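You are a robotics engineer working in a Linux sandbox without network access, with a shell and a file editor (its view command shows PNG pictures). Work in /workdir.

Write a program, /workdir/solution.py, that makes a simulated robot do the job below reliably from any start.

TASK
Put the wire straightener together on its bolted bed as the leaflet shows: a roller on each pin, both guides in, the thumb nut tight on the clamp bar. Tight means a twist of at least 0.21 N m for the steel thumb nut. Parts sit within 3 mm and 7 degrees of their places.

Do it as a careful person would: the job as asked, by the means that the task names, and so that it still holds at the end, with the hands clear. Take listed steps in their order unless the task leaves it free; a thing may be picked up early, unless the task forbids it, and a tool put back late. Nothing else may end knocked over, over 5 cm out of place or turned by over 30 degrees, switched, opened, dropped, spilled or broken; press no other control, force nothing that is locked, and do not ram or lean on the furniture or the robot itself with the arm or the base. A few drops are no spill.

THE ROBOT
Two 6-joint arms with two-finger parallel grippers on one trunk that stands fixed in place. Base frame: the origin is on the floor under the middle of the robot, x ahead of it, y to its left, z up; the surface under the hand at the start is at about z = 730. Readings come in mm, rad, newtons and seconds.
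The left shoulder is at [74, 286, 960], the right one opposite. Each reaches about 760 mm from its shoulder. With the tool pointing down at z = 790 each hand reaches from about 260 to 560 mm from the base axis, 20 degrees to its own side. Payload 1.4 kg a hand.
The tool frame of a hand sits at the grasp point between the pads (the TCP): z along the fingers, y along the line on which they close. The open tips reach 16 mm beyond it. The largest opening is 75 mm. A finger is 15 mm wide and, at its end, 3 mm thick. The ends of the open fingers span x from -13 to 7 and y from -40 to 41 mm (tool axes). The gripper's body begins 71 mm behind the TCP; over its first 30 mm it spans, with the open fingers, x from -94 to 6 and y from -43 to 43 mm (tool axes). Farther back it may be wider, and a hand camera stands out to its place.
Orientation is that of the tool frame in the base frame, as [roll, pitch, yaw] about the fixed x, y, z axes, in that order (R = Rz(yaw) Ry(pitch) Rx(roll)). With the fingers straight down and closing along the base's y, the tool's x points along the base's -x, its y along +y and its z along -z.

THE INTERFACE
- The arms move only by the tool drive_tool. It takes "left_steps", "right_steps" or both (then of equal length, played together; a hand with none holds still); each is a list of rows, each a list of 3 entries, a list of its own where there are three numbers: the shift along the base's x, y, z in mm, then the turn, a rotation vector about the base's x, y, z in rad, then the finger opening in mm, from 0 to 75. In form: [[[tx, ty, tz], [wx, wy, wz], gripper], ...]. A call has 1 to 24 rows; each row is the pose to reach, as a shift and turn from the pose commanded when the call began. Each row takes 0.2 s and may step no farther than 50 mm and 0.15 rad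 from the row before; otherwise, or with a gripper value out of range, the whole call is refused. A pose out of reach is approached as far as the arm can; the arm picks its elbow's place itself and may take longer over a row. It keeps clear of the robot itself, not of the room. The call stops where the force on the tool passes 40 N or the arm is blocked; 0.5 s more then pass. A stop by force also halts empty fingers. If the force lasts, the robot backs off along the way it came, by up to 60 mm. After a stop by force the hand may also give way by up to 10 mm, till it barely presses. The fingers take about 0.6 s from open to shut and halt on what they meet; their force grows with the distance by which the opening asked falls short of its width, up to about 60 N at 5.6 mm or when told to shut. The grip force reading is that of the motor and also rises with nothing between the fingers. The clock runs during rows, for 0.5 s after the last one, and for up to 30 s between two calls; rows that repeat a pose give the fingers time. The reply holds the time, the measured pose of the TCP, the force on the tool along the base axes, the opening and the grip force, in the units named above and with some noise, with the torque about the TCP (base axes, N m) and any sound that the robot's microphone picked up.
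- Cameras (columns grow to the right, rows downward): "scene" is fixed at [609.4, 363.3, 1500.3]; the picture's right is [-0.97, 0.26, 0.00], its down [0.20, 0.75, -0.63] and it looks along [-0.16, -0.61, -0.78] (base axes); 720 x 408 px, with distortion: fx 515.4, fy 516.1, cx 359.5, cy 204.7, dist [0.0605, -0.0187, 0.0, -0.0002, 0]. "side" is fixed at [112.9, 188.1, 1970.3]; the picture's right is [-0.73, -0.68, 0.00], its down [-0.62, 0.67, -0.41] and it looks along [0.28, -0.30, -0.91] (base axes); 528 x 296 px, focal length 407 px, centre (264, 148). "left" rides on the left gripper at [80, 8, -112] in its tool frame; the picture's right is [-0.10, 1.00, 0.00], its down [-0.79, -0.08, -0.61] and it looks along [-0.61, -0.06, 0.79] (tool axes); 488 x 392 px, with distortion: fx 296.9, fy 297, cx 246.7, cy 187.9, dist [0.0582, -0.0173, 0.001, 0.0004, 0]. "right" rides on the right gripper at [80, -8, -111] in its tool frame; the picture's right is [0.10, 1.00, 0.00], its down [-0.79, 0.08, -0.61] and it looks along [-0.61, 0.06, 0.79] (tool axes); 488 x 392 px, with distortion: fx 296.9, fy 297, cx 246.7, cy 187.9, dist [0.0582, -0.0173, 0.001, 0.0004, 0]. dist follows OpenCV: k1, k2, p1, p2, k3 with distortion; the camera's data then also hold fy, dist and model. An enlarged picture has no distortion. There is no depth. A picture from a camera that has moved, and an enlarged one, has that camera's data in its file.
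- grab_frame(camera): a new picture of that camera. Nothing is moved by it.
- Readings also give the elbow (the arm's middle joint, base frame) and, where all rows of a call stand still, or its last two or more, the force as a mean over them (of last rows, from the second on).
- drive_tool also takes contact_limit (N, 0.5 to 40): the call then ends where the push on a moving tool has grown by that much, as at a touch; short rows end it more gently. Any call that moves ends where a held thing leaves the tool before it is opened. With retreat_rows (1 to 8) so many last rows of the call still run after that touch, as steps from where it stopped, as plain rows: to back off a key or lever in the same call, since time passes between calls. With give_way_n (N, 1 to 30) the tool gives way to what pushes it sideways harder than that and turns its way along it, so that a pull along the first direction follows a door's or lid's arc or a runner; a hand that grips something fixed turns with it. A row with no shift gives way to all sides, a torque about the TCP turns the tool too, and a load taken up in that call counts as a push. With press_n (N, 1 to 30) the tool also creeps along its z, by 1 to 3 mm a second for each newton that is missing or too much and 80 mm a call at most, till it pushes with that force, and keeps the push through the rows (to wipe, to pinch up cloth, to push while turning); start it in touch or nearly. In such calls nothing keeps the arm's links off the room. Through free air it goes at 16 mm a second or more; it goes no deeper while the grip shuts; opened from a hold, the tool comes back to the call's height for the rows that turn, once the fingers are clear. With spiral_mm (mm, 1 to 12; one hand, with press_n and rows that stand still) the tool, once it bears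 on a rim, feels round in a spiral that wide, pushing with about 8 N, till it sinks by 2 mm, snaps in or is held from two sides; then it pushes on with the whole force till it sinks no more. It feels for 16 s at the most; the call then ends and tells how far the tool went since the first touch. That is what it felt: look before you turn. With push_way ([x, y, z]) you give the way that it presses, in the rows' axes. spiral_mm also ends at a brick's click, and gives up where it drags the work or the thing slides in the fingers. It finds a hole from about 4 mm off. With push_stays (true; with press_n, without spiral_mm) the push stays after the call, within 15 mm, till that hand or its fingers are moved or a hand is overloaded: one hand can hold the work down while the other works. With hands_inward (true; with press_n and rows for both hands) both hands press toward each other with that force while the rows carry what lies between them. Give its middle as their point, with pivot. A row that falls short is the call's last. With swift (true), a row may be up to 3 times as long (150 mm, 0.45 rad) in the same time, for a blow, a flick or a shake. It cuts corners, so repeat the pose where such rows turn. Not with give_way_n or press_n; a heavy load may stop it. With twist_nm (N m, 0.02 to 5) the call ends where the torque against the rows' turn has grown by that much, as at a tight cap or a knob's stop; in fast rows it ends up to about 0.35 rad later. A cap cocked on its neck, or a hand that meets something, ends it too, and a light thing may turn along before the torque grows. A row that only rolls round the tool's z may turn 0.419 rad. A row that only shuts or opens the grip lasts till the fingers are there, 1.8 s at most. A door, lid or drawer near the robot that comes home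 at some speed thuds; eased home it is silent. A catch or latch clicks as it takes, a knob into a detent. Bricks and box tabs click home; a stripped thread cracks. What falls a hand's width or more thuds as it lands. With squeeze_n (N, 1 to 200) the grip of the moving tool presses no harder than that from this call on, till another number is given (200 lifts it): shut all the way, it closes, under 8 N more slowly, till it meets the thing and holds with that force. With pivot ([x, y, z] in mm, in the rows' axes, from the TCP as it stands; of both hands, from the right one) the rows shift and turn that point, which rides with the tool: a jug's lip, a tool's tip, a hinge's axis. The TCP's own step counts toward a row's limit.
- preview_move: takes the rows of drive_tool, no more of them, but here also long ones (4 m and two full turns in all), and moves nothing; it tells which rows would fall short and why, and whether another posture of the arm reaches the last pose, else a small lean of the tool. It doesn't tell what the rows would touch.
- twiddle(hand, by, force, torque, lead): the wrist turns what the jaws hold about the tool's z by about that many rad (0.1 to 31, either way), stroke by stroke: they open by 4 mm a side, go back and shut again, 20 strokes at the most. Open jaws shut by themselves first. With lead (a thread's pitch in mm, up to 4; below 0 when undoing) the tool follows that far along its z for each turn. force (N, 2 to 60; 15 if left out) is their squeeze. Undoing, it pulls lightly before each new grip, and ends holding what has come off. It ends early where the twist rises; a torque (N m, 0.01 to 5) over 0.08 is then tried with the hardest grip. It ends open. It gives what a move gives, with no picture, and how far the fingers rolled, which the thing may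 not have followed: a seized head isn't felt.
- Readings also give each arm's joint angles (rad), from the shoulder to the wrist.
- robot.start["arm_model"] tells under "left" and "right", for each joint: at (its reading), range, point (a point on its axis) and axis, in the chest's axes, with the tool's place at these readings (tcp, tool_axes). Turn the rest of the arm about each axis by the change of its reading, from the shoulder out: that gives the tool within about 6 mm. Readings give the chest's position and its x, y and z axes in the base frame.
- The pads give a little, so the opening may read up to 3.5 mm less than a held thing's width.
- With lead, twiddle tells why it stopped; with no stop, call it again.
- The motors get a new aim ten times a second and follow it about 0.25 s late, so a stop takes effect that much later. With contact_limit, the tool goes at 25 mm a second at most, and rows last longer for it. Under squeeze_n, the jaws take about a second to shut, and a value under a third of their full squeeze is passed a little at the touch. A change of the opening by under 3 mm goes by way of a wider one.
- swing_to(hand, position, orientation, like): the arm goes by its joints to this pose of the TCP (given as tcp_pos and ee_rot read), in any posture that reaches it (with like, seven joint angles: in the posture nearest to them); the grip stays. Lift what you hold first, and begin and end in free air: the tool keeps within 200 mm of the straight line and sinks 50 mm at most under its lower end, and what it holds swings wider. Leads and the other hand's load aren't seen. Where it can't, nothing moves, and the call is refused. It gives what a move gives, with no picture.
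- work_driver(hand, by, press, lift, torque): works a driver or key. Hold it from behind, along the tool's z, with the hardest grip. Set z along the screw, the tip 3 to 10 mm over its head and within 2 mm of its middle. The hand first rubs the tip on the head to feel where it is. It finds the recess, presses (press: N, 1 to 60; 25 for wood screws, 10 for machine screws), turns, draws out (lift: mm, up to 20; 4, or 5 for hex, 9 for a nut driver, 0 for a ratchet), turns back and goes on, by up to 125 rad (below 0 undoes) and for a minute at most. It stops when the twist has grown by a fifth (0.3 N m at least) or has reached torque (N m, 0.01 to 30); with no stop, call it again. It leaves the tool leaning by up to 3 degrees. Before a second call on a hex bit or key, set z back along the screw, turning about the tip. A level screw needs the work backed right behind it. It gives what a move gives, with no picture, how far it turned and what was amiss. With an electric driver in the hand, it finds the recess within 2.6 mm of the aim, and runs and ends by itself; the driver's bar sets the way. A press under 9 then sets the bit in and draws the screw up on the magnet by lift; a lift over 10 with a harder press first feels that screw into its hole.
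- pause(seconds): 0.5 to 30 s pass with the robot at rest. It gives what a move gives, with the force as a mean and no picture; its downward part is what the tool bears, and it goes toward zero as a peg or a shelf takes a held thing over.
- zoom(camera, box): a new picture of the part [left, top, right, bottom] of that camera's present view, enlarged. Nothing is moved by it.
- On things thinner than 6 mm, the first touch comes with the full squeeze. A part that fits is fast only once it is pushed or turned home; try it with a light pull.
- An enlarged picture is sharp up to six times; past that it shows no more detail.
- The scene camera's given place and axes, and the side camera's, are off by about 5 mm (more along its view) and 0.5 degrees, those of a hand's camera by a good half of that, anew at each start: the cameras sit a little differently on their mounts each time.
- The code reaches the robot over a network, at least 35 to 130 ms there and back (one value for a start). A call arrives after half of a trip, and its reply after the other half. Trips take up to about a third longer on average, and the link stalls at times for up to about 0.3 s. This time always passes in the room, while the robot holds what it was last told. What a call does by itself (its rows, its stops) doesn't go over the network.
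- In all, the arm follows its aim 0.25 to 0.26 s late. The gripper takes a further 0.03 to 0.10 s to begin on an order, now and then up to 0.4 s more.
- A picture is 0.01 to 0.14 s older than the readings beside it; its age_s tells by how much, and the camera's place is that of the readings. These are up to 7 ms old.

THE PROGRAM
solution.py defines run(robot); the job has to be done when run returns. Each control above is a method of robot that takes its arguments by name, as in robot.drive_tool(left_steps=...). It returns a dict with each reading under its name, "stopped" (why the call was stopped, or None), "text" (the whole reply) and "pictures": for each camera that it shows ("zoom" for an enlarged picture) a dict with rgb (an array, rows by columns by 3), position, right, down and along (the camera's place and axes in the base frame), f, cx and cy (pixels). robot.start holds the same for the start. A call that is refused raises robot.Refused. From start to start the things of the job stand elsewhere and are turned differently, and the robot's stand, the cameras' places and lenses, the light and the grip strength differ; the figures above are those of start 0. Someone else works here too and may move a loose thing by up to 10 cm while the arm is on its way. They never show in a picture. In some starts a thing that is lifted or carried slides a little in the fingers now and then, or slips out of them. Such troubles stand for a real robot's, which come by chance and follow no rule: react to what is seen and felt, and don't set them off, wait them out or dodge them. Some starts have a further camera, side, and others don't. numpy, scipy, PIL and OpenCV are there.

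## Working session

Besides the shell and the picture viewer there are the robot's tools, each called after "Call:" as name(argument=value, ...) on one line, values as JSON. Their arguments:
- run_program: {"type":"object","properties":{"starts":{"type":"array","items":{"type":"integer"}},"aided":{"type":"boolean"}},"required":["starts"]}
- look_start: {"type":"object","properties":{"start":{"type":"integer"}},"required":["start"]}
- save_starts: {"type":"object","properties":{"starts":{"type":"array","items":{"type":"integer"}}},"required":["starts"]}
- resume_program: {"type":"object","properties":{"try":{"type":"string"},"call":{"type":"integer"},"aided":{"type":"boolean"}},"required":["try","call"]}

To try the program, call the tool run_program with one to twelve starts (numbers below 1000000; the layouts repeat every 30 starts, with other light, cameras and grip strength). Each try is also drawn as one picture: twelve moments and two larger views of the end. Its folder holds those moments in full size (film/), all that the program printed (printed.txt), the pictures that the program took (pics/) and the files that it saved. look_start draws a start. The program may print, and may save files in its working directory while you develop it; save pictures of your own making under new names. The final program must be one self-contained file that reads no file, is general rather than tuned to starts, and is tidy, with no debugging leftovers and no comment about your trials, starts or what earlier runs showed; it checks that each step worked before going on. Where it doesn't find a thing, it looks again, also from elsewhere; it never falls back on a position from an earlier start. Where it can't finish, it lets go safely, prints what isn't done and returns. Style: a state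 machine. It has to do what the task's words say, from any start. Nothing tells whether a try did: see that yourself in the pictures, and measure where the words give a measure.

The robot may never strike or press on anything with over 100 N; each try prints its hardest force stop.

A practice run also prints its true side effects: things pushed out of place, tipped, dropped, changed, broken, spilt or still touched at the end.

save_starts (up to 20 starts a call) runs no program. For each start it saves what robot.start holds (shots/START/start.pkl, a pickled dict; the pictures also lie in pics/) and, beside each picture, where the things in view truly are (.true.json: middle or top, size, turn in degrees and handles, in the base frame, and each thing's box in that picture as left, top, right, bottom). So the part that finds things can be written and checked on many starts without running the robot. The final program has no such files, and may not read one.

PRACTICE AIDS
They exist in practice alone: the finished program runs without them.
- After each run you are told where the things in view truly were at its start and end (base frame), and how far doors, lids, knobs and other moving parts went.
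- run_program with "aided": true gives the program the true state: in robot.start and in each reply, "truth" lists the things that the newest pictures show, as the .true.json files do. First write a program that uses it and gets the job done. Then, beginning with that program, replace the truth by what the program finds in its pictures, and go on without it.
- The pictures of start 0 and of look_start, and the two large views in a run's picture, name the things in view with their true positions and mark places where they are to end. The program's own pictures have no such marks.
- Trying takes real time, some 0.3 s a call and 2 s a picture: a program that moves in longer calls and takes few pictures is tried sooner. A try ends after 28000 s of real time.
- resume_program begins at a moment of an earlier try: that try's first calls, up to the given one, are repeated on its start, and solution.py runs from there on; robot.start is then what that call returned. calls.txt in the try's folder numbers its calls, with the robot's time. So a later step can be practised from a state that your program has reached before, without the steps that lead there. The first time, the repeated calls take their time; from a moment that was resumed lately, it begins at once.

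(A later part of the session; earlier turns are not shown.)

Call:
run_program(starts=[0,11,17], aided=true)

```text
start 0: the program ran to its end; ended at 942 s after 392 calls; force stops 0; side effects: none; picture: runs/025_start0/film.png
truly, at the start (base frame, mm): slide block middle [392.0, -102.0, 738.0], turned -67.0 degrees; axle pin middle [362.0, -192.0, 763.0], turned -91.0 degrees; grooved roller middle [326.0, 96.0, 737.0], turned -173.0 degrees; axle pin middle [400.0, -193.0, 763.0], turned -91.0 degrees; grooved roller middle [299.0, -147.0, 737.0], turned 178.0 degrees; axle pin middle [438.0, -193.0, 763.0], turned -91.0 degrees; grooved roller middle [429.0, -295.0, 737.0], turned 151.0 degrees; axle pin middle [476.0, -194.0, 763.0], turned -91.0 degrees; grooved roller middle [316.0, -381.0, 737.0], turned -77.0 degrees; axle pin middle [514.0, -195.0, 763.0], turned -91.0 degrees; grooved roller middle [450.0, -358.0, 737.0], turned -98.0 degrees; wire guide middle [249.0, -284.0, 748.0], turned 70.0 degrees; wire guide middle [595.0, 54.0, 748.0], turned -50.0 degrees; clamp bar middle [593.0, -180.0, 736.0], turned -46.0 degrees; steel thumb nut middle [603.0, -267.0, 737.0], turned 159.0 degrees; pin rack middle [438.0, -193.0, 743.0], turned -91.0 degrees
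truly, at the end (base frame, mm): slide block middle [392.0, -102.0, 738.0], turned -67.0 degrees; axle pin middle [362.0, -192.0, 763.0], turned -91.0 degrees; grooved roller middle [326.0, 96.0, 737.0], turned -173.0 degrees; axle pin middle [400.0, -192.0, 763.0], turned -91.0 degrees; grooved roller middle [299.0, -147.0, 737.0], turned 178.0 degrees; axle pin middle [484.0, -20.0, 761.0], turned -55.0 degrees; grooved roller middle [429.0, -295.0, 737.0], turned 151.0 degrees; axle pin middle [483.0, -72.0, 761.0], turned -79.0 degrees; grooved roller middle [316.0, -381.0, 737.0], turned -77.0 degrees; axle pin middle [483.0, 32.0, 761.0], turned -15.0 degrees; grooved roller middle [450.0, -358.0, 737.0], turned -98.0 degrees; wire guide middle [411.0, -203.0, 774.0], turned 79.0 degrees; wire guide middle [378.0, 191.0, 735.0], turned -121.0 degrees; clamp bar middle [593.0, -180.0, 736.0], turned -46.0 degrees; steel thumb nut middle [603.0, -267.0, 737.0], turned 159.0 degrees; pin rack middle [438.0, -193.0, 743.0], turned -91.0 degrees
Setback in CARRY: the held thing left the tool (test)
Setback in APPROACH: the pin is not where it was
Setback in APPROACH: the pin is not where it was
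Setback in CARRY: the held thing left the tool (test)
Setback in APPROACH: the pin is not where it was
Setback in CARRY: the held thing left the tool (test)
Setback in SET_DOWN: stopped in row 7 (left hand): the held thing left the tool; the commanded pose is now the measured one
Setback in FIND_TOP: the guide is not where it was
Setback in APPROACH: the guide is not where it was
Setback in FIND_TOP: the guide is not where it was
Setback in FIND_TOP: the guide is not where it was
Setback in FIND_TOP: the guide is not where it was
Not done: a guide is not in its place.
Not done: a guide is not in its place.

start 11: the program ran to its end; ended at 879 s after 428 calls; force stops 0; side effects: none; picture: runs/025_start11/film.png
truly, at the start (base frame, mm): slide block middle [339.0, 132.0, 738.0], turned -46.0 degrees; axle pin middle [330.0, -245.0, 763.0], turned -71.0 degrees; grooved roller middle [588.0, -102.0, 737.0], turned 91.0 degrees; axle pin middle [366.0, -233.0, 763.0], turned -71.0 degrees; grooved roller middle [549.0, -225.0, 737.0], turned 159.0 degrees; axle pin middle [402.0, -221.0, 763.0], turned -71.0 degrees; grooved roller middle [460.0, -382.0, 737.0], turned 148.0 degrees; axle pin middle [438.0, -209.0, 763.0], turned -71.0 degrees; grooved roller middle [497.0, -324.0, 737.0], turned 174.0 degrees; axle pin middle [474.0, -196.0, 763.0], turned -71.0 degrees; grooved roller middle [331.0, 1.0, 737.0], turned 174.0 degrees; wire guide middle [300.0, -335.0, 748.0], turned -165.0 degrees; wire guide middle [401.0, -340.0, 748.0], turned 78.0 degrees; clamp bar middle [320.0, -421.0, 736.0], turned -12.0 degrees; steel thumb nut middle [354.0, -359.0, 737.0], turned 18.0 degrees; pin rack middle [402.0, -221.0, 743.0],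 turned -71.0 degrees
truly, at the end (base frame, mm): slide block middle [339.0, 132.0, 738.0], turned -46.0 degrees; axle pin middle [330.0, -245.0, 763.0], turned -71.0 degrees; grooved roller middle [588.0, -102.0, 737.0], turned 91.0 degrees; axle pin middle [366.0, -233.0, 763.0], turned -71.0 degrees; grooved roller middle [549.0, -225.0, 737.0], turned 159.0 degrees; axle pin middle [434.0, 32.0, 761.0], turned -48.0 degrees; grooved roller middle [460.0, -382.0, 737.0], turned 148.0 degrees; axle pin middle [433.0, -72.0, 761.0], turned -61.0 degrees; grooved roller middle [497.0, -324.0, 737.0], turned 174.0 degrees; axle pin middle [434.0, -20.0, 761.0], turned 97.0 degrees; grooved roller middle [331.0, 1.0, 737.0], turned 174.0 degrees; wire guide middle [449.0, -119.0, 758.0], turned -90.0 degrees; wire guide middle [449.0, 79.0, 758.0], turned -91.0 degrees; clamp bar middle [320.0, -421.0, 736.0], turned -12.0 degrees; steel thumb nut middle [354.0, -359.0, 737.0], turned 18.0 degrees; brown reel box inner wall middle [218.0, 530.0, 731.0], turned to -0.0 degrees (shut 90.0, open 0.0)
truly, parts that move: brown reel box inner wall turns from 90 (shut) to 0 (open) degrees: -0 at the start, -0 to -0 on the way, -0 at the end; brown reel box wall top turns from 90 (shut) to 0 (open) degrees: -0 at the start, -0 to -0 on the way, -0 at the end
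Setback in CARRY: the held thing left the tool (test)
Setback in CHECK: the pin is not in its place
Setback in GRASP: the pin is not where it was
Setback in APPROACH: the pin is not where it was
Setback in CARRY: the held thing left the tool (test)
Setback in GRASP: the pin is not where it was
Setback in CARRY: the held thing left the tool (test)
Setback in CARRY: the held thing left the tool (test)

start 17: the program ran to its end; ended at 1006 s after 605 calls; force stops 0; side effects: none; picture: runs/025_start17/film.png
truly, at the start (base frame, mm): slide block middle [334.0, 85.0, 738.0], turned -49.0 degrees; axle pin middle [362.0, -217.0, 763.0], turned -111.0 degrees; grooved roller middle [286.0, -200.0, 737.0], turned 5.0 degrees; axle pin middle [397.0, -231.0, 763.0], turned -111.0 degrees; grooved roller middle [615.0, -171.0, 737.0], turned -59.0 degrees; axle pin middle [433.0, -244.0, 763.0], turned -111.0 degrees; grooved roller middle [672.0, -317.0, 737.0], turned -105.0 degrees; axle pin middle [468.0, -258.0, 763.0], turned -111.0 degrees; grooved roller middle [240.0, -320.0, 737.0], turned 34.0 degrees; axle pin middle [504.0, -272.0, 763.0], turned -111.0 degrees; grooved roller middle [479.0, -429.0, 737.0], turned -82.0 degrees; wire guide middle [363.0, -70.0, 748.0], turned -88.0 degrees; wire guide middle [400.0, -47.0, 748.0], turned 125.0 degrees; clamp bar middle [339.0, -411.0, 736.0], turned 112.0 degrees; steel thumb nut middle [320.0, -110.0, 737.0], turned 19.0 degrees; pin rack middle [433.0, -244.0, 743.0], turned -111.0 degrees
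truly, at the end (base frame, mm): slide block middle [334.0, 85.0, 738.0], turned -49.0 degrees; axle pin middle [362.0, -217.0, 763.0], turned -111.0 degrees; grooved roller middle [286.0, -200.0, 737.0], turned 5.0 degrees; axle pin middle [398.0, -230.0, 763.0], turned -111.0 degrees; grooved roller middle [615.0, -171.0, 737.0], turned -59.0 degrees; axle pin middle [484.0, -18.0, 761.0], turned 44.0 degrees; grooved roller middle [672.0, -317.0, 737.0], turned -105.0 degrees; axle pin middle [483.0, -122.0, 761.0], turned -102.0 degrees; grooved roller middle [240.0, -320.0, 737.0], turned 34.0 degrees; axle pin middle [484.0, -70.0, 761.0], turned -22.0 degrees; grooved roller middle [479.0, -429.0, 737.0], turned -82.0 degrees; wire guide middle [499.0, -169.0, 758.0], turned -90.0 degrees; wire guide middle [319.0, -306.0, 738.0], turned 60.0 degrees; clamp bar middle [339.0, -411.0, 736.0], turned 112.0 degrees; steel thumb nut middle [320.0, -110.0, 737.0], turned 19.0 degrees; brown reel box inner wall middle [268.0, 480.0, 731.0], turned to -0.0 degrees (shut 90.0, open 0.0)
truly, parts that move: brown reel box inner wall turns from 90 (shut) to 0 (open) degrees: -0 at the start, -0 to -0 on the way, -0 at the end; brown reel box right front ear turns from 90 (shut) to 0 (open) degrees: -0 at the start, -0 to -0 on the way, -0 at the end
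Setback in CARRY: the held thing left the tool (test)
Setback in GRASP: the fingers missed the pin
Setback in INSERT: the pin does not go in
Setback in CARRY: the held thing left the tool (test)
Setback in GRASP: the pin is not where it was
Setback in GRASP: the pin is not where it was
Setback in CARRY: the held thing left the tool (test)
Setback in CARRY: the held thing left the tool (test)
time cap
Not done: a guide is not in its place.
```

```bash
cd /workdir; for s in 0 11 17; do echo "== $s"; grep -h "PLAN\|SEAT\|X \|SETBACK\|END\|TEXT\|loose\|HOLE\|SEARCH\|Error" runs/025_start$s/log.txt | sed 's/rac [^;]*;//; s/ree [^;]*;//g; s/rol [^;]*;//g; s/blo [^;]*;//;s/  */ /g' | cut -c1-230; done
```

```text
== 0
 33 56.0 loose pin -6,-175 0.71; pin -44,-174 0.68; pin -82,-173 0.68; spa -120,-172 0.70; spa -158,-171 0.68; bar 73,-160 0.80; gui -270,-263 0.74; nut 83,-247 0.71; gui 75,74 0.60;
 33 56.0 PLAN pin right cost 0.2 width 10 pick (-7.9 -174.9 56.9 yaw -170 lean 20.0) place (-37.8 -1.1 57.4 yaw -149 lean 19.8) seat
 45 91.4 X DROP at row 5 of 10
 47 94.6 SETBACK Setback in CARRY: the held thing left the tool (test) truth [ -4. -96.2 31. ] yaw -83 tilt 0
 58 106.2 X truth pin [-156.6 -176.9 33. ] yaw -91 tilt 0 pin [-118.6 -176.7 33. ] yaw -91 tilt 0 pin [ -80.6 -177.5 33. ] yaw -91 tilt 0 pin [ -42.6 -178.3 33. ] yaw -91 tilt 0 pin [ -4. -96.2 31. ] yaw -83 tilt 0
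 58 106.2 loose pin -44,-174 0.66; pin -82,-173 0.68; spa -120,-172 0.68; spa -158,-171 0.67; bar 73,-160 0.80; gui -270,-263 0.74; nut 83,-248 0.72; gui 75,74 0.60; pin~ 4,54 0.58;
 58 106.2 PLAN pin right cost 9.3 width 10 pick (-9.4 53.8 33.4 yaw -179 lean 55.0) place (-34.6 -10.7 46.4 yaw 100 lean 35.2) seat
 61 147.3 PLAN pin right cost 9.5 width 10 pick (8.3 28.2 34.8 yaw -94 lean 45.0) place (-45.8 7.8 45.0 yaw -40 lean 44.8) seat
 63 153.3 PLAN pin right cost 8.0 width 10 pick (-9.4 7.4 33.4 yaw 180 lean 55.0) place (-34.6 -10.7 46.4 yaw 100 lean 35.2) seat
 65 159.1 SETBACK Setback in APPROACH: the pin is not where it was truth [ -4. -96.2 31. ] yaw -83 tilt 0
 76 171.1 X truth pin [-156.6 -176.9 33. ] yaw -91 tilt 0 pin [-118.6 -176.7 33. ] yaw -91 tilt 0 pin [ -80.6 -177.5 33. ] yaw -91 tilt 0 pin [ -42.6 -178.3 33. ] yaw -91 tilt 0 pin [ -4. -96.2 31. ] yaw -83 tilt 0
 76 171.1 loose pin -44,-174 0.67; pin -82,-173 0.68; spa -120,-172 0.68; spa -158,-171 0.67; bar 73,-160 0.80; gui -270,-263 0.74; nut 83,-248 0.71; gui 75,74 0.61; pin~ 4,54 0.57;
 76 171.1 PLAN pin left cost 9.4 width 10 pick (-9.5 53.4 32.9 yaw -179 lean 55.0) place (-32.6 10.6 46.1 yaw -110 lean 36.8) seat
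 79 208.1 PLAN pin left cost 8.6 width 10 pick (17.5 64.6 33.7 yaw -101 lean 35.0) place (-45.8 7.9 52.3 yaw 140 lean 56.7) seat
 82 215.7 PLAN pin left cost 8.4 width 10 pick (-9.2 52.5 32.9 yaw 180 lean 55.0) place (-33.0 9.8 46.8 yaw -110 lean 33.3) seat
 85 223.1 PLAN pin left cost 8.8 width 10 pick (8.3 58.6 34.1 yaw -95 lean 30.0) place (-44.5 9.6 45.6 yaw 130 lean 61.7) seat
 88 230.3 SETBACK Setback in APPROACH: the pin is not where it was truth [ -4. -96.2 31. ] yaw -83 tilt 0
 99 241.3 X truth pin [-156.6 -176.9 33. ] yaw -91 tilt 0 pin [-118.6 -176.7 33. ] yaw -91 tilt 0 pin [ -80.6 -177.5 33. ] yaw -91 tilt 0 pin [ -42.6 -178.3 33. ] yaw -91 tilt 0 pin [ -4. -96.2 31. ] yaw -83 tilt 0
 99 241.3 loose pin -44,-174 0.66; pin -82,-173 0.68; spa -120,-172 0.68; spa -158,-171 0.67; bar 73,-160 0.80; gui -270,-263 0.74; nut 83,-248 0.71; gui 75,74 0.60; pin~ 4,54 0.57;
 99 241.3 PLAN pin left cost 8.1 width 10 pick (-8.7 54.6 34.3 yaw 177 lean 50.0) place (-33.1 9.3 47.1 yaw -110 lean 33.0) seat
 102 277.4 PLAN pin left cost 11.5 width 11 pick (-4.8 69.6 33.6 yaw 76 lean 55.0) place (-32.5 11.6 51.6 yaw -111 lean 39.3) seat
 105 285.1 PLAN pin right cost 10.6 width 10 pick (-8.4 32.4 35.4 yaw -89 lean 40.0) place (-45.9 8.0 44.6 yaw -41 lean 48.3) seat
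 110 300.8 PLAN pin right cost 8.0 width 10 pick (-10.0 27.6 34.3 yaw -164 lean 50.0) place (-44.3 6.6 46.9 yaw -40 lean 34.2) seat
 112 306.1 PLAN pin right cost 8.2 width 10 pick (40.4 58.4 33.6 yaw -159 lean 55.0) place (-45.5 7.6 45.6 yaw -40 lean 39.4) seat
 114 308.5 PLAN pin right cost 0.4 width 10 pick (-83.7 -173.6 57.2 yaw -150 lean 20.0) place (-37.2 -1.7 57.4 yaw -119 lean 20.3) seat
 139 341.2 SEAT pin pic 140 sup 0.47 shown 0.69 [0.3 0.1 0.2 | 0.0 0.0 -0.0] ev 4 True truth [-35.4 -4.3 31. ] yaw -55 tilt 0
 139 341.2 PLAN pin right cost 0.1 width 10 pick (-45.0 -173.8 57.0 yaw -170 lean 15.0) place (-37.1 -52.5 57.3 yaw -159 lean 14.9) seat
 164 373.7 SEAT pin pic 165 sup 0.50 shown 0.68 [1.0 0.3 -0.6 | 0.0 0.1 0.0] ev 4 True truth [-35.2 -56.3 31. ] yaw -78 tilt 0
 164 373.7 PLAN pin right cost 10.4 width 10 pick (50.0 61.5 33.6 yaw -157 lean 55.0) place (-47.8 58.6 51.0 yaw -30 lean 41.8) seat
 166 377.2 PLAN pin right cost 7.7 width 10 pick (45.8 59.1 34.3 yaw -156 lean 50.0) place (-45.8 57.3 46.5 yaw -30 lean 36.2) seat
 168 379.4 PLAN pin right cost 12.8 width 10 pick (48.6 59.8 33.6 yaw -153 lean 55.0) place (-50.1 59.9 48.8 yaw -30 lean 50.7) seat
 170 381.6 PLAN pin right cost 14.4 width 10 pick (58.5 64.2 34.3 yaw -152 lean 50.0) place (-50.6 60.2 47.9 yaw -30 lean 56.0) seat
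 172 383.7 PLAN pin right cost 8.1 width 10 pick (47.2 57.3 34.9 yaw -150 lean 45.0) place (-46.7 57.9 45.4 yaw -30 lean 43.0) seat
 174 385.9 PLAN pin right cost 10.7 width 10 pick (64.9 67.1 34.9 yaw -145 lean 45.0) place (-47.6 58.4 50.6 yaw -30 lean 47.0) seat
 184 399.2 X DROP at row 25 of 30
 187 407.1 SETBACK Setback in CARRY: the held thing left the tool (test) truth [-35.4 -4.3 31. ] yaw -55 tilt 0
 199 422.7 X truth pin [-156.6 -176.9 33. ] yaw -91 tilt 0 pin [-118.6 -176.7 33. ] yaw -91 tilt 0 pin [-35.4 -4.3 31. ] yaw -55 tilt 0 pin [-36.2 -56.3 31. ] yaw -79 tilt 0 pin [ -4. -96.2 31. ] yaw -83 tilt 0
 199 422.7 loose spa -120,-172 0.67; spa -158,-171 0.66; bar 73,-160 0.80; gui -270,-263 0.74; nut 83,-247 0.73; pin~ -4,-88 0.53;
 199 422.7 PLAN pin right cost 0.4 width 20 pick (-5.6 -88.5 54.0 yaw -180 lean 20.0) place (-43.0 54.0 56.7 yaw -105 lean 23.0) seat
 202 463.1 SETBACK Setback in APPROACH: the pin is not where it was truth [ -4. -96.2 31. ] yaw -83 tilt 0
 213 474.5 X truth pin [-156.6 -176.9 33. ] yaw -91 tilt 0 pin [-118.6 -176.7 33. ] yaw -91 tilt 0 pin [-35.4 -4.3 31. ] yaw -55 tilt 0 pin [-36.2 -56.3 31. ] yaw -79 tilt 0 pin [ -4. -96.2 31. ] yaw -83 tilt 0
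 213 474.5 loose spa -120,-172 0.67; spa -158,-171 0.67; bar 73,-160 0.81; gui -270,-263 0.74; nut 83,-248 0.73; pin~ -4,-88 0.52;
 213 474.5 PLAN pin right cost 0.8 width 20 pick (-6.1 -89.8 54.0 yaw -150 lean 25.0) place (-42.1 53.1 57.1 yaw -76 lean 18.6) seat
 278 584.7 SEAT pin pic 279 sup 0.53 shown 0.70 [-0.4 -0.5 1.0 | 0.0 -0.0 0.0] ev 5 True truth [-36.7 47.7 31. ] yaw -15 tilt 0
 278 584.7 PLAN guide right cost 1.2 width 16 pick (-269.5 -261.9 38.4 yaw -115 lean 5.0) place (-21.5 -98.0 50.4 yaw -90 lean 5.1) seat
 286 597.9 X DROP at row 8 of 15
 288 601.8 SETBACK Setback in CARRY: the held thing left the tool (test) truth [-107.6 -187.6 44. ] yaw 79 tilt 0
 299 614.1 X truth guide [-107.6 -187.6 44. ] yaw 79 tilt 0 guide [33.3 51. 15. ] yaw -3 tilt 90
 299 614.1 X truth pin [-156.6 -176.9 33. ] yaw -91 tilt 0 pin [-118.6 -176.7 33. ] yaw -91 tilt 0 pin [-35.4 -4.3 31. ] yaw -55 tilt 0 pin [-36.2 -56.3 31. ] yaw -79 tilt 0 pin [-36.7 47.7 31. ] yaw -15 tilt 0
 299 614.1 loose spa -120,-172 0.70; spa -158,-171 0.67; bar 73,-160 0.80; gui~ 32,53 0.74; nut 83,-248 0.72; gui -116,-203 0.71;
 302 652.9 HOLE pic 303 lead 0.318 [ 0.5 -0.9 -0. ]
 302 652.9 PLAN guide left cost 10.9 width 36 pick (31.7 52.3 28.5 yaw -149 lean 30.0) place (-142.8 211.7 18.4 yaw 150 lean 29.0) STOPOVER
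 316 676.8 SETBACK Setback in SET_DOWN: stopped in row 7 (left hand): the held thing left the tool; the commanded pose is now the measured one truth [-142.4 206.2 5. ] yaw 154 tilt 90
 327 685.9 X truth guide [-107.6 -187.6 44. ] yaw 79 tilt 0 guide [-142.4 206.2 5. ] yaw -121 tilt 90
 327 685.9 X truth pin [-156.6 -176.9 33. ] yaw -91 tilt 0 pin [-118.6 -176.7 33. ] yaw -91 tilt 0 pin [-35.4 -4.3 31. ] yaw -55 tilt 0 pin [-36.2 -56.3 31. ] yaw -79 tilt 0 pin [-36.7 47.7 31. ] yaw -15 tilt 0
 327 685.9 loose spa -120,-172 0.70; spa -158,-171 0.67; bar 73,-160 0.81; nut 83,-247 0.72; gui -116,-203 0.71; gui~ 71,-86 0.52;
 330 726.8 SETBACK Setback in FIND_TOP: the guide is not where it was truth [-107.6 -187.6 44. ] yaw 79 tilt 0
 341 738.6 X truth guide [-107.6 -187.6 44. ] yaw 79 tilt 0 guide [-142.4 206.2 5. ] yaw -121 tilt 90
 341 738.6 X truth pin [-156.6 -176.9 33. ] yaw -91 tilt 0 pin [-118.6 -176.7 33. ] yaw -91 tilt 0 pin [-35.4 -4.3 31. ] yaw -55 tilt 0 pin [-36.2 -56.3 31. ] yaw -79 tilt 0 pin [-36.7 47.7 31. ] yaw -15 tilt 0
 341 738.6 loose spa -120,-172 0.71; spa -158,-171 0.67; bar 73,-160 0.80; nut 83,-248 0.73; gui -116,-203 0.71; gui 71,-82 0.51;
 341 738.6 PLAN guide right cost 1.4 width 10 pick (-116.3 -202.9 39.0 yaw 166 lean 10.0) place (-21.4 -99.0 50.8 yaw -180 lean 10.1) seat
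 344 778.0 PLAN guide right cost 2.3 width 16 pick (67.9 -81.6 53.4 yaw 170 lean 30.0) place (-21.0 -102.5 51.3 yaw -91 lean 30.0) seat
 346 781.5 SETBACK Setback in APPROACH: the guide is not where it was truth [-107.6 -187.6 44. ] yaw 79 tilt 0
 357 793.6 X truth guide [-107.6 -187.6 44. ] yaw 79 tilt 0 guide [-142.4 206.2 5. ] yaw -121 tilt 90
 357 793.6 X truth pin [-156.6 -176.9 33. ] yaw -91 tilt 0 pin [-118.6 -176.7 33. ] yaw -91 tilt 0 pin [-35.4 -4.3 31. ] yaw -55 tilt 0 pin [-36.2 -56.3 31. ] yaw -79 tilt 0 pin [-36.7 47.7 31. ] yaw -15 tilt 0
 357 793.6 loose spa -120,-172 0.70; spa -158,-171 0.67; bar 73,-160 0.80; nut 83,-248 0.72; gui -116,-203 0.71; gui~ 61,-83 0.51;
 360 833.0 SETBACK Setback in FIND_TOP: the guide is not where it was truth [-107.6 -187.6 44. ] yaw 79 tilt 0
 371 844.7 X truth guide [-107.6 -187.6 44. ] yaw 79 tilt 0 guide [-142.4 206.2 5. ] yaw -121 tilt 90
 371 844.7 X truth pin [-156.6 -176.9 33. ] yaw -91 tilt 0 pin [-118.6 -176.7 33. ] yaw -91 tilt 0 pin [-35.4 -4.3 31. ] yaw -55 tilt 0 pin [-36.2 -56.3 31. ] yaw -79 tilt 0 pin [-36.7 47.7 31. ] yaw -15 tilt 0
 371 844.7 loose spa -120,-172 0.70; spa -158,-171 0.67; bar 73,-160 0.81; nut 83,-248 0.72; gui -116,-203 0.71; gui~ 61,-83 0.51;
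 374 882.9 SETBACK Setback in FIND_TOP: the guide is not where it was truth [-107.6 -187.6 44. ] yaw 79 tilt 0
 385 894.7 X truth guide [-107.6 -187.6 44. ] yaw 79 tilt 0 guide [-142.4 206.2 5. ] yaw -121 tilt 90
 385 894.7 X truth pin [-156.6 -176.9 33. ] yaw -91 tilt 0 pin [-118.6 -176.7 33. ] yaw -91 tilt 0 pin [-35.4 -4.3 31. ] yaw -55 tilt 0 pin [-36.2 -56.3 31. ] yaw -79 tilt 0 pin [-36.7 47.7 31. ] yaw -15 tilt 0
 385 894.7 loose spa -120,-172 0.70; spa -158,-171 0.67; bar 73,-160 0.80; nut 83,-248 0.72; gui -116,-203 0.71; gui~ 62,-83 0.51;
 388 934.0 SETBACK Setback in FIND_TOP: the guide is not where it was truth [-107.6 -187.6 44. ] yaw 79 tilt 0
 392 942.4 END cpu 386
== 11
 35 56.0 loose pin 4,-177 0.67; pin -32,-189 0.67; pin -68,-201 0.68; spa -104,-214 0.67; spa -140,-226 0.67; bar -150,-402 0.79; gui -69,-321 0.77; nut -117,-341 0.74; gui -170,-315 0.66;
 35 56.0 PLAN pin right cost 0.0 width 10 pick (4.0 -176.9 56.8 yaw -160 lean 10.0) place (-36.5 0.2 57.0 yaw -139 lean 10.0) seat
 45 96.3 X DROP at row 8 of 11
 47 100.2 SETBACK Setback in CARRY: the held thing left the tool (test) truth [ 34.1 -75.2 15. ] yaw -76 tilt 90
 60 112.3 X truth pin [-150.7 -215.1 33. ] yaw -71 tilt 0 pin [-114.6 -203.3 33. ] yaw -71 tilt 0 pin [ -78.6 -191.5 33. ] yaw -71 tilt 0 pin [ -42.5 -179.7 33. ] yaw -71 tilt 0 pin [ 34.1 -75.2 15. ] yaw -76 tilt 90
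 60 112.3 loose pin -32,-189 0.67; pin -68,-201 0.68; spa -104,-214 0.67; spa -140,-226 0.68; bar -150,-402 0.80; gui -69,-321 0.77; nut -117,-341 0.74; gui -170,-315 0.66; pin~ 44,-81 0.64;
 60 112.3 PLAN pin right cost 6.6 width 10 pick (31.4 -82.2 27.1 yaw -176 lean 50.0) place (-31.0 -6.8 47.8 yaw 129 lean 28.4) seat
 63 152.8 PLAN pin right cost 9.3 width 10 pick (25.1 -89.5 26.4 yaw -164 lean 55.0) place (-44.6 9.4 45.0 yaw -49 lean 42.0) seat
 85 186.5 TEXT right hand out of reach, approached as far as the arm can: row 1 (row 1: the arm can't take that pose from this posture; short by 0.0 mm and 0.07 rad)
 93 197.8 SEAT pin pic 94 sup 0.32 shown 1.00 [-0.1 1.4 15.8 | -0.0 0.0 -0.0] ev 0 False truth [-39.5 1.2 47. ] yaw 94 tilt 0
 96 202.1 SEAT pin pic 97 sup 0.33 shown 0.96 [-0.2 0.4 14.8 | 0.0 0.0 -0.0] ev 0 False truth [-39.5 1.2 47. ] yaw 94 tilt 0
 96 202.1 SETBACK Setback in CHECK: the pin is not in its place truth [-39.5 1.2 47. ] yaw 94 tilt 0
 109 213.9 X truth pin [-150.7 -215.1 33. ] yaw -71 tilt 0 pin [-114.6 -203.3 33. ] yaw -71 tilt 0 pin [ -78.6 -191.5 33. ] yaw -71 tilt 0 pin [ -42.5 -179.7 33. ] yaw -71 tilt 0 pin [-39.5 1.2 47. ] yaw 94 tilt 0
 109 213.9 loose pin -32,-189 0.68; pin -68,-201 0.68; spa -104,-214 0.68; spa -140,-226 0.68; bar -150,-402 0.80; gui -69,-321 0.77; nut -117,-341 0.75; gui -170,-316 0.65; pin~ -35,-21 0.75;
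 109 213.9 PLAN pin left cost 6.8 width 10 pick (-30.0 -9.5 43.4 yaw -112 lean 25.0) place (-44.0 6.3 47.4 yaw 140 lean 54.1) seat
 112 253.4 PLAN pin right cost 8.0 width 10 pick (-16.6 -36.6 43.1 yaw 89 lean 30.0) place (-44.1 -6.3 47.7 yaw -140 lean 51.2) seat
 118 267.9 SETBACK Setback in GRASP: the pin is not where it was truth [-39.5 1.2 47. ] yaw 94 tilt 0
 131 281.1 X truth pin [-150.7 -215.1 33. ] yaw -71 tilt 0 pin [-114.6 -203.3 33. ] yaw -71 tilt 0 pin [ -78.6 -191.5 33. ] yaw -71 tilt 0 pin [ -42.5 -179.7 33. ] yaw -71 tilt 0 pin [-39.5 1.2 47. ] yaw 94 tilt 0
 131 281.1 loose pin -32,-189 0.67; pin -68,-201 0.69; spa -104,-214 0.68; spa -140,-226 0.68; bar -150,-402 0.80; gui -69,-321 0.77; nut -117,-341 0.74; gui -170,-315 0.65; pin~ -35,-21 0.74;
 131 281.1 PLAN pin left cost 6.9 width 10 pick (-30.1 -9.7 43.1 yaw -112 lean 25.0) place (-44.0 6.3 47.4 yaw 140 lean 54.2) seat
 134 320.6 SETBACK Setback in APPROACH: the pin is not where it was truth [-39.5 1.2 47. ] yaw 94 tilt 0
 147 331.3 X truth pin [-150.7 -215.1 33. ] yaw -71 tilt 0 pin [-114.6 -203.3 33. ] yaw -71 tilt 0 pin [ -78.6 -191.5 33. ] yaw -71 tilt 0 pin [ -42.5 -179.7 33. ] yaw -71 tilt 0 pin [-39.5 1.2 47. ] yaw 94 tilt 0
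 147 331.3 loose pin -32,-189 0.68; pin -68,-201 0.68; spa -104,-214 0.67; spa -140,-226 0.68; bar -150,-402 0.80; gui -69,-321 0.77; nut -117,-341 0.75; gui -170,-316 0.66; pin~ -30,-9 0.78;
 147 331.3 PLAN pin left cost 0.1 width 15 pick (-30.5 -8.5 68.4 yaw 150 lean 15.0) place (-35.7 3.7 57.3 yaw 153 lean 17.9) seat
 161 383.9 PLAN pin left cost 0.0 width 9 pick (-32.8 -7.0 74.8 yaw 134 lean 18.1) place (-38.9 1.7 59.5 yaw 148 lean 17.4) seat
 192 417.2 SEAT pin pic 193 sup 0.71 shown 0.69 [0.5 0.1 -0.2 | 0.0 -0.0 -0.0] ev 11 True truth [-45.4 9.3 31. ] yaw 97 tilt 0
 192 417.2 PLAN pin right cost 0.0 width 10 pick (-32.0 -189.1 56.7 yaw -160 lean 10.0) place (-36.3 -51.9 57.0 yaw -149 lean 9.9) seat
 218 457.4 SEAT pin pic 219 sup 0.64 shown 0.69 [0.3 0.6 0.0 | 0.1 0.0 -0.0] ev 9 True truth [-46.7 -42.7 31. ] yaw -61 tilt 0
 218 457.4 PLAN pin right cost 0.1 width 10 pick (-68.9 -201.4 57.0 yaw -170 lean 15.0) place (-37.1 51.5 57.2 yaw -139 lean 14.9) seat
 227 471.2 X DROP at row 5 of 13
 228 473.5 TEXT heard: thud
 229 474.7 SETBACK Setback in CARRY: the held thing left the tool (test) truth [-46.7 -42.7 31. ] yaw -61 tilt 0
 242 485.9 X truth pin [-150.7 -215.1 33. ] yaw -71 tilt 0 pin [-114.6 -203.3 33. ] yaw -71 tilt 0 pin [ -4.2 -129. 5. ] yaw 89 tilt 90 pin [-46.7 -42.7 31. ] yaw -61 tilt 0 pin [-45.4 9.3 31. ] yaw 97 tilt 0
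 242 485.9 loose spa -104,-214 0.68; spa -140,-226 0.68; bar -150,-402 0.80; gui -69,-321 0.77; nut -116,-340 0.75; gui -170,-315 0.66; pin~ 7,-136 0.65;
 242 485.9 PLAN pin right cost 8.9 width 10 pick (-6.0 -135.4 17.1 yaw 179 lean 50.0) place (-46.9 58.0 45.8 yaw -30 lean 40.0) seat
 247 529.1 SETBACK Setback in GRASP: the pin is not where it was truth [ -4.2 -129. 5. ] yaw 89 tilt 90
 260 541.0 X truth pin [-150.7 -215.1 33. ] yaw -71 tilt 0 pin [-114.6 -203.3 33. ] yaw -71 tilt 0 pin [ -4.2 -129. 5. ] yaw 89 tilt 90 pin [-46.7 -42.7 31. ] yaw -61 tilt 0 pin [-45.4 9.3 31. ] yaw 97 tilt 0
 260 541.0 loose spa -104,-214 0.68; spa -140,-226 0.68; bar -150,-402 0.80; gui -69,-321 0.77; nut -117,-341 0.74; gui -170,-315 0.66; pin~ 7,-136 0.65;
 260 541.0 PLAN pin left cost 9.4 width 10 pick (-6.0 -135.4 17.1 yaw 179 lean 50.0) place (-44.3 42.8 45.8 yaw 50 lean 40.0) seat
 315 648.8 SEAT pin pic 316 sup 0.66 shown 0.66 [0.6 -0.4 -0.1 | 0.0 0.0 -0.0] ev 9 True truth [-45.1 61.3 31. ] yaw -48 tilt 180
 315 648.8 PLAN guide right cost 0.2 width 10 pick (-69.1 -320.7 38.8 yaw 166 lean 10.0) place (-21.4 -99.0 50.8 yaw 180 lean 10.0) seat
 325 667.7 X DROP at row 9 of 12
 327 671.8 SETBACK Setback in CARRY: the held thing left the tool (test) truth [ -52.1 -120.7 5. ] yaw -119 tilt 90
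 340 682.5 X truth guide [-181.2 -305. 18. ] yaw -165 tilt 0 guide [ -52.1 -120.7 5. ] yaw -119 tilt 90
 340 682.5 X truth pin [-150.7 -215.1 33. ] yaw -71 tilt 0 pin [-114.6 -203.3 33. ] yaw -71 tilt 0 pin [-45.1 61.3 31. ] yaw -48 tilt 180 pin [-46.7 -42.7 31. ] yaw -61 tilt 0 pin [-45.4 9.3 31. ] yaw 97 tilt 0
 340 682.5 loose spa -104,-214 0.68; spa -140,-226 0.68; bar -150,-402 0.80; gui~ -42,-130 0.76; nut -116,-340 0.75; gui -170,-315 0.65;
 343 722.5 HOLE pic 344 lead -0.003 [-0.9 0.4 0. ]
 345 724.6 HOLE pic 346 lead 0.188 [-0.9 0.4 0. ]
 345 724.6 PLAN guide right cost 0.5 width 16 pick (-169.7 -315.4 38.7 yaw -172 lean 10.0) place (-21.5 -98.9 50.8 yaw -90 lean 10.1) seat
 371 758.8 SEAT guide pic 372 sup 0.71 shown 0.66 [0.0 -0.2 1.5 | -0.0 -0.1 1.0] ev 13 True truth [-31. -89.8 28. ] yaw -90 tilt 0
 371 758.8 PLAN guide right cost 10.3 width 16 pick (-42.0 -129.1 18.7 yaw 159 lean 15.0) place (-230.0 119.2 21.3 yaw -90 lean 15.0) STOPOVER
 381 776.3 X DROP at row 19 of 26
 383 782.3 SETBACK Setback in CARRY: the held thing left the tool (test) truth [-194.9 97.1 5. ] yaw -87 tilt 90
 396 794.7 X truth guide [-31. -89.8 28. ] yaw -90 tilt 0 guide [-194.9 97.1 5. ] yaw -87 tilt 90
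 396 794.7 X truth pin [-150.7 -215.1 33. ] yaw -71 tilt 0 pin [-114.6 -203.3 33. ] yaw -71 tilt 0 pin [-45.1 61.3 31. ] yaw -48 tilt 180 pin [-46.7 -42.7 31. ] yaw -61 tilt 0 pin [-45.4 9.3 31. ] yaw 97 tilt 0
 396 794.7 loose spa -104,-214 0.68; spa -140,-226 0.69; gui~ -186,87 0.80; bar -150,-402 0.80; nut -117,-341 0.75;
 399 833.1 HOLE pic 400 lead 0.162 [-0.3 -0.9 0. ]
 399 833.1 PLAN guide left cost 7.9 width 16 pick (-190.4 73.9 17.1 yaw 72 lean 35.0) place (-21.5 112.7 43.7 yaw 90 lean 54.9) seat
 423 866.7 SEAT guide pic 424 sup 0.69 shown 0.69 [0.1 0.5 0.2 | -0.0 0.0 -0.6] ev 14 True truth [-29.8 108.2 28. ] yaw -91 tilt 0
 428 878.7 END cpu 413
== 17
 35 55.7 loose pin -17,-202 0.72; pin -52,-188 0.71; pin -88,-175 0.71; spa -123,-161 0.71; spa -158,-147 0.73; bar -182,-342 0.82; gui -120,23 0.80; nut -200,-41 0.80; gui -157,-0 0.74;
 35 55.7 PLAN pin right cost 0.0 width 10 pick (-16.6 -202.3 56.5 yaw -170 lean 10.0) place (-36.4 -0.1 57.0 yaw -149 lean 10.3) seat
 46 95.5 X DROP at row 8 of 11
 48 99.0 SETBACK Setback in CARRY: the held thing left the tool (test) truth [-43.4 23.5 31. ] yaw -165 tilt 90
 61 110.4 X truth pin [-163.6 -129.6 33. ] yaw -111 tilt 0 pin [-128.8 -143.8 33. ] yaw -111 tilt 0 pin [ -92.9 -157.1 33. ] yaw -111 tilt 0 pin [ -58. -171.4 33. ] yaw -111 tilt 0 pin [-43.4 23.5 31. ] yaw -165 tilt 90
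 61 110.4 loose pin -52,-188 0.70; pin -87,-174 0.72; spa -123,-161 0.71; spa -158,-147 0.73; bar -182,-342 0.81; gui -120,23 0.80; nut -200,-41 0.79; gui -157,-0 0.74; pin~ -39,7 0.72;
 61 110.4 PLAN pin right cost 6.9 width 10 pick (-34.7 -5.3 42.8 yaw 110 lean 30.0) place (-45.1 -5.0 47.7 yaw -150 lean 51.3) seat
 69 156.8 SETBACK Setback in GRASP: the fingers missed the pin truth [-42.4 23.5 31. ] yaw -165 tilt 90
 82 168.7 X truth pin [-163.6 -129.6 33. ] yaw -111 tilt 0 pin [-128.8 -143.8 33. ] yaw -111 tilt 0 pin [ -92.9 -157.1 33. ] yaw -111 tilt 0 pin [ -58. -171.4 33. ] yaw -111 tilt 0 pin [-42.4 24.5 31. ] yaw -166 tilt 90
 82 168.7 loose pin -52,-188 0.71; pin -88,-175 0.72; spa -123,-161 0.71; spa -158,-147 0.73; bar -182,-342 0.81; gui -120,23 0.80; nut -200,-41 0.80; gui -157,-0 0.74; pin~ -38,7 0.71;
 82 168.7 PLAN pin right cost 8.4 width 10 pick (-34.1 -4.5 42.9 yaw -70 lean 50.0) place (-41.2 8.1 47.4 yaw -60 lean 30.9) seat
 170 306.1 PLAN pin right cost 3.6 width 10 pick (-36.0 2.0 44.0 yaw -81 lean 53.5) place (-41.5 11.1 45.5 yaw -65 lean 28.9) seat
 254 395.9 PLAN pin right cost 4.2 width 10 pick (-37.0 2.1 43.4 yaw -75 lean 49.2) place (-43.7 9.1 45.0 yaw -51 lean 33.1) seat
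 352 500.1 SETBACK Setback in INSERT: the pin does not go in truth [-43.5 19.5 59. ] yaw 138 tilt 177
 353 501.9 PLAN pin right cost 3.3 width 10 pick (-37.6 4.5 42.4 yaw -76 lean 45.6) place (-191.2 -246.5 30.4 yaw 143 lean 36.7) STOPOVER
 361 522.0 PLAN pin right cost 0.1 width 10 pick (-199.9 -240.0 45.0 yaw -180 lean 10.0) place (-36.4 0.0 57.0 yaw -175 lean 10.0) seat
 386 556.4 SEAT pin pic 387 sup 0.59 shown 0.69 [0.1 0.2 -0.1 | 0.0 -0.0 -0.0] ev 7 True truth [-40.5 16.5 31. ] yaw -22 tilt 180
 386 556.4 PLAN pin right cost 0.0 width 10 pick (-52.0 -188.3 56.6 yaw -170 lean 10.0) place (-36.4 -52.1 57.0 yaw -159 lean 10.3) seat
 426 603.8 SEAT pin pic 427 sup 0.56 shown 0.68 [0.8 0.8 -0.3 | 0.0 0.1 -0.0] ev 5 True truth [-41.9 -35.5 31. ] yaw -102 tilt 0
 426 603.8 PLAN pin right cost 0.1 width 10 pick (-88.3 -174.7 57.0 yaw -170 lean 15.0) place (-37.1 51.3 57.3 yaw -139 lean 15.3) seat
 435 617.1 X DROP at row 9 of 13
 437 621.1 SETBACK Setback in CARRY: the held thing left the tool (test) truth [-40.5 16.5 31. ] yaw -22 tilt 180
 450 632.8 X truth pin [-163.6 -129.6 33. ] yaw -111 tilt 0 pin [-127.7 -142.8 33. ] yaw -111 tilt 0 pin [11.6 30.1 15. ] yaw -45 tilt 90 pin [-41.9 -35.5 31. ] yaw -102 tilt 0 pin [-40.5 16.5 31. ] yaw -22 tilt 180
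 450 632.8 loose spa -123,-161 0.70; spa -158,-147 0.72; bar -182,-342 0.81; gui -120,23 0.80; nut -200,-41 0.79; gui -157,-0 0.74; pin~ 18,16 0.72;
 450 632.8 PLAN pin right cost 10.3 width 10 pick (5.3 3.5 29.7 yaw -135 lean 40.0) place (-45.1 59.2 51.2 yaw -40 lean 45.4) seat
 455 675.3 SETBACK Setback in GRASP: the pin is not where it was truth [11.6 30.1 15. ] yaw -45 tilt 90
 468 687.1 X truth pin [-163.6 -129.6 33. ] yaw -111 tilt 0 pin [-127.7 -142.8 33. ] yaw -111 tilt 0 pin [11.6 30.1 15. ] yaw -45 tilt 90 pin [-41.9 -35.5 31. ] yaw -102 tilt 0 pin [-40.5 16.5 31. ] yaw -22 tilt 180
 468 687.1 loose spa -123,-160 0.71; spa -158,-147 0.72; bar -182,-342 0.82; gui -120,23 0.80; nut -200,-41 0.79; gui -157,-0 0.74; pin~ 18,16 0.72;
 468 687.1 PLAN pin right cost 15.0 width 10 pick (5.3 3.5 29.6 yaw -135 lean 40.0) place (-47.0 55.8 51.2 yaw -20 lean 45.1) seat
 473 729.7 SETBACK Setback in GRASP: the pin is not where it was truth [11.6 30.1 15. ] yaw -45 tilt 90
 486 741.3 X truth pin [-163.6 -129.6 33. ] yaw -111 tilt 0 pin [-127.7 -142.8 33. ] yaw -111 tilt 0 pin [11.6 30.1 15. ] yaw -45 tilt 90 pin [-41.9 -35.5 31. ] yaw -102 tilt 0 pin [-40.5 16.5 31. ] yaw -22 tilt 180
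 486 741.3 loose spa -123,-160 0.71; spa -158,-147 0.72; bar -182,-342 0.82; gui -120,23 0.80; nut -201,-41 0.79; gui -157,-0 0.73; pin~ 18,16 0.72;
 486 741.3 PLAN pin right cost 17.4 width 10 pick (6.7 4.9 30.3 yaw -135 lean 30.0) place (-46.8 57.9 49.6 yaw -30 lean 55.0) seat
 516 820.5 SEAT pin pic 517 sup 0.65 shown 0.66 [0.5 0.2 0.3 | 0.0 0.0 0.0] ev 11 True truth [-40.1 68.5 31. ] yaw 44 tilt 180
 516 820.5 PLAN guide right cost 0.2 width 10 pick (-120.1 22.7 38.9 yaw -144 lean 10.0) place (-21.4 -99.0 50.8 yaw 180 lean 10.0) seat
 524 831.6 X DROP at row 2 of 11
 526 834.2 SETBACK Setback in CARRY: the held thing left the tool (test) truth [-97.2 57.9 8. ] yaw 125 tilt 90
 539 844.9 X truth guide [-161.5 17.4 18. ] yaw -88 tilt 0 guide [-97.2 57.9 8. ] yaw 125 tilt 90
 539 844.9 X truth pin [-163.6 -129.6 33. ] yaw -111 tilt 0 pin [-127.7 -142.8 33. ] yaw -111 tilt 0 pin [-40.1 68.5 31. ] yaw 44 tilt 180 pin [-41.9 -35.5 31. ] yaw -102 tilt 0 pin [-40.5 16.5 31. ] yaw -22 tilt 180
 539 844.9 loose spa -123,-161 0.71; spa -158,-147 0.72; bar -182,-342 0.81; gui~ -93,41 0.81; nut -201,-41 0.80; gui -157,-0 0.75;
 542 884.9 HOLE pic 543 lead -0.073 [-0.8 -0.6 -0. ]
 542 884.9 PLAN guide right cost 0.9 width 16 pick (-157.2 -0.0 38.8 yaw -84 lean 10.0) place (-21.5 -98.9 50.8 yaw -90 lean 10.1) seat
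 566 916.4 SEAT guide pic 567 sup 0.63 shown 0.65 [-0.2 -0.4 1.0 | 0.0 -0.1 1.9] ev 9 True truth [-26.3 -82.6 28. ] yaw -90 tilt 0
 566 916.4 PLAN guide right cost 7.5 width 10 pick (-92.5 40.8 19.3 yaw -145 lean 15.0) place (-200.8 -270.0 21.2 yaw 180 lean 14.9) STOPOVER
 574 929.8 X DROP at row 6 of 17
 575 932.1 TEXT heard: thud
 576 933.3 SETBACK Setback in CARRY: the held thing left the tool (test) truth [-26.3 -82.6 28. ] yaw -90 tilt 0
 589 943.4 X truth guide [-26.3 -82.6 28. ] yaw -90 tilt 0 guide [-89.8 -25.1 8. ] yaw 116 tilt 90
 589 943.4 X truth pin [-163.6 -129.6 33. ] yaw -111 tilt 0 pin [-127.7 -142.8 33. ] yaw -111 tilt 0 pin [-40.1 68.5 31. ] yaw 44 tilt 180 pin [-41.9 -35.5 31. ] yaw -102 tilt 0 pin [-40.5 16.5 31. ] yaw -22 tilt 180
 589 943.4 loose spa -123,-160 0.71; spa -158,-147 0.72; bar -182,-342 0.81; nut -200,-41 0.79; gui~ -85,-42 0.76;
 592 983.0 HOLE pic 593 lead -0.110 [-0.9 -0.4 -0. ]
 592 983.0 PLAN guide right cost 8.1 width 10 pick (-91.3 -46.8 18.9 yaw -153 lean 20.0) place (-206.7 -236.2 21.4 yaw 150 lean 20.0) STOPOVER
 605 1006.3 END cpu 371
```

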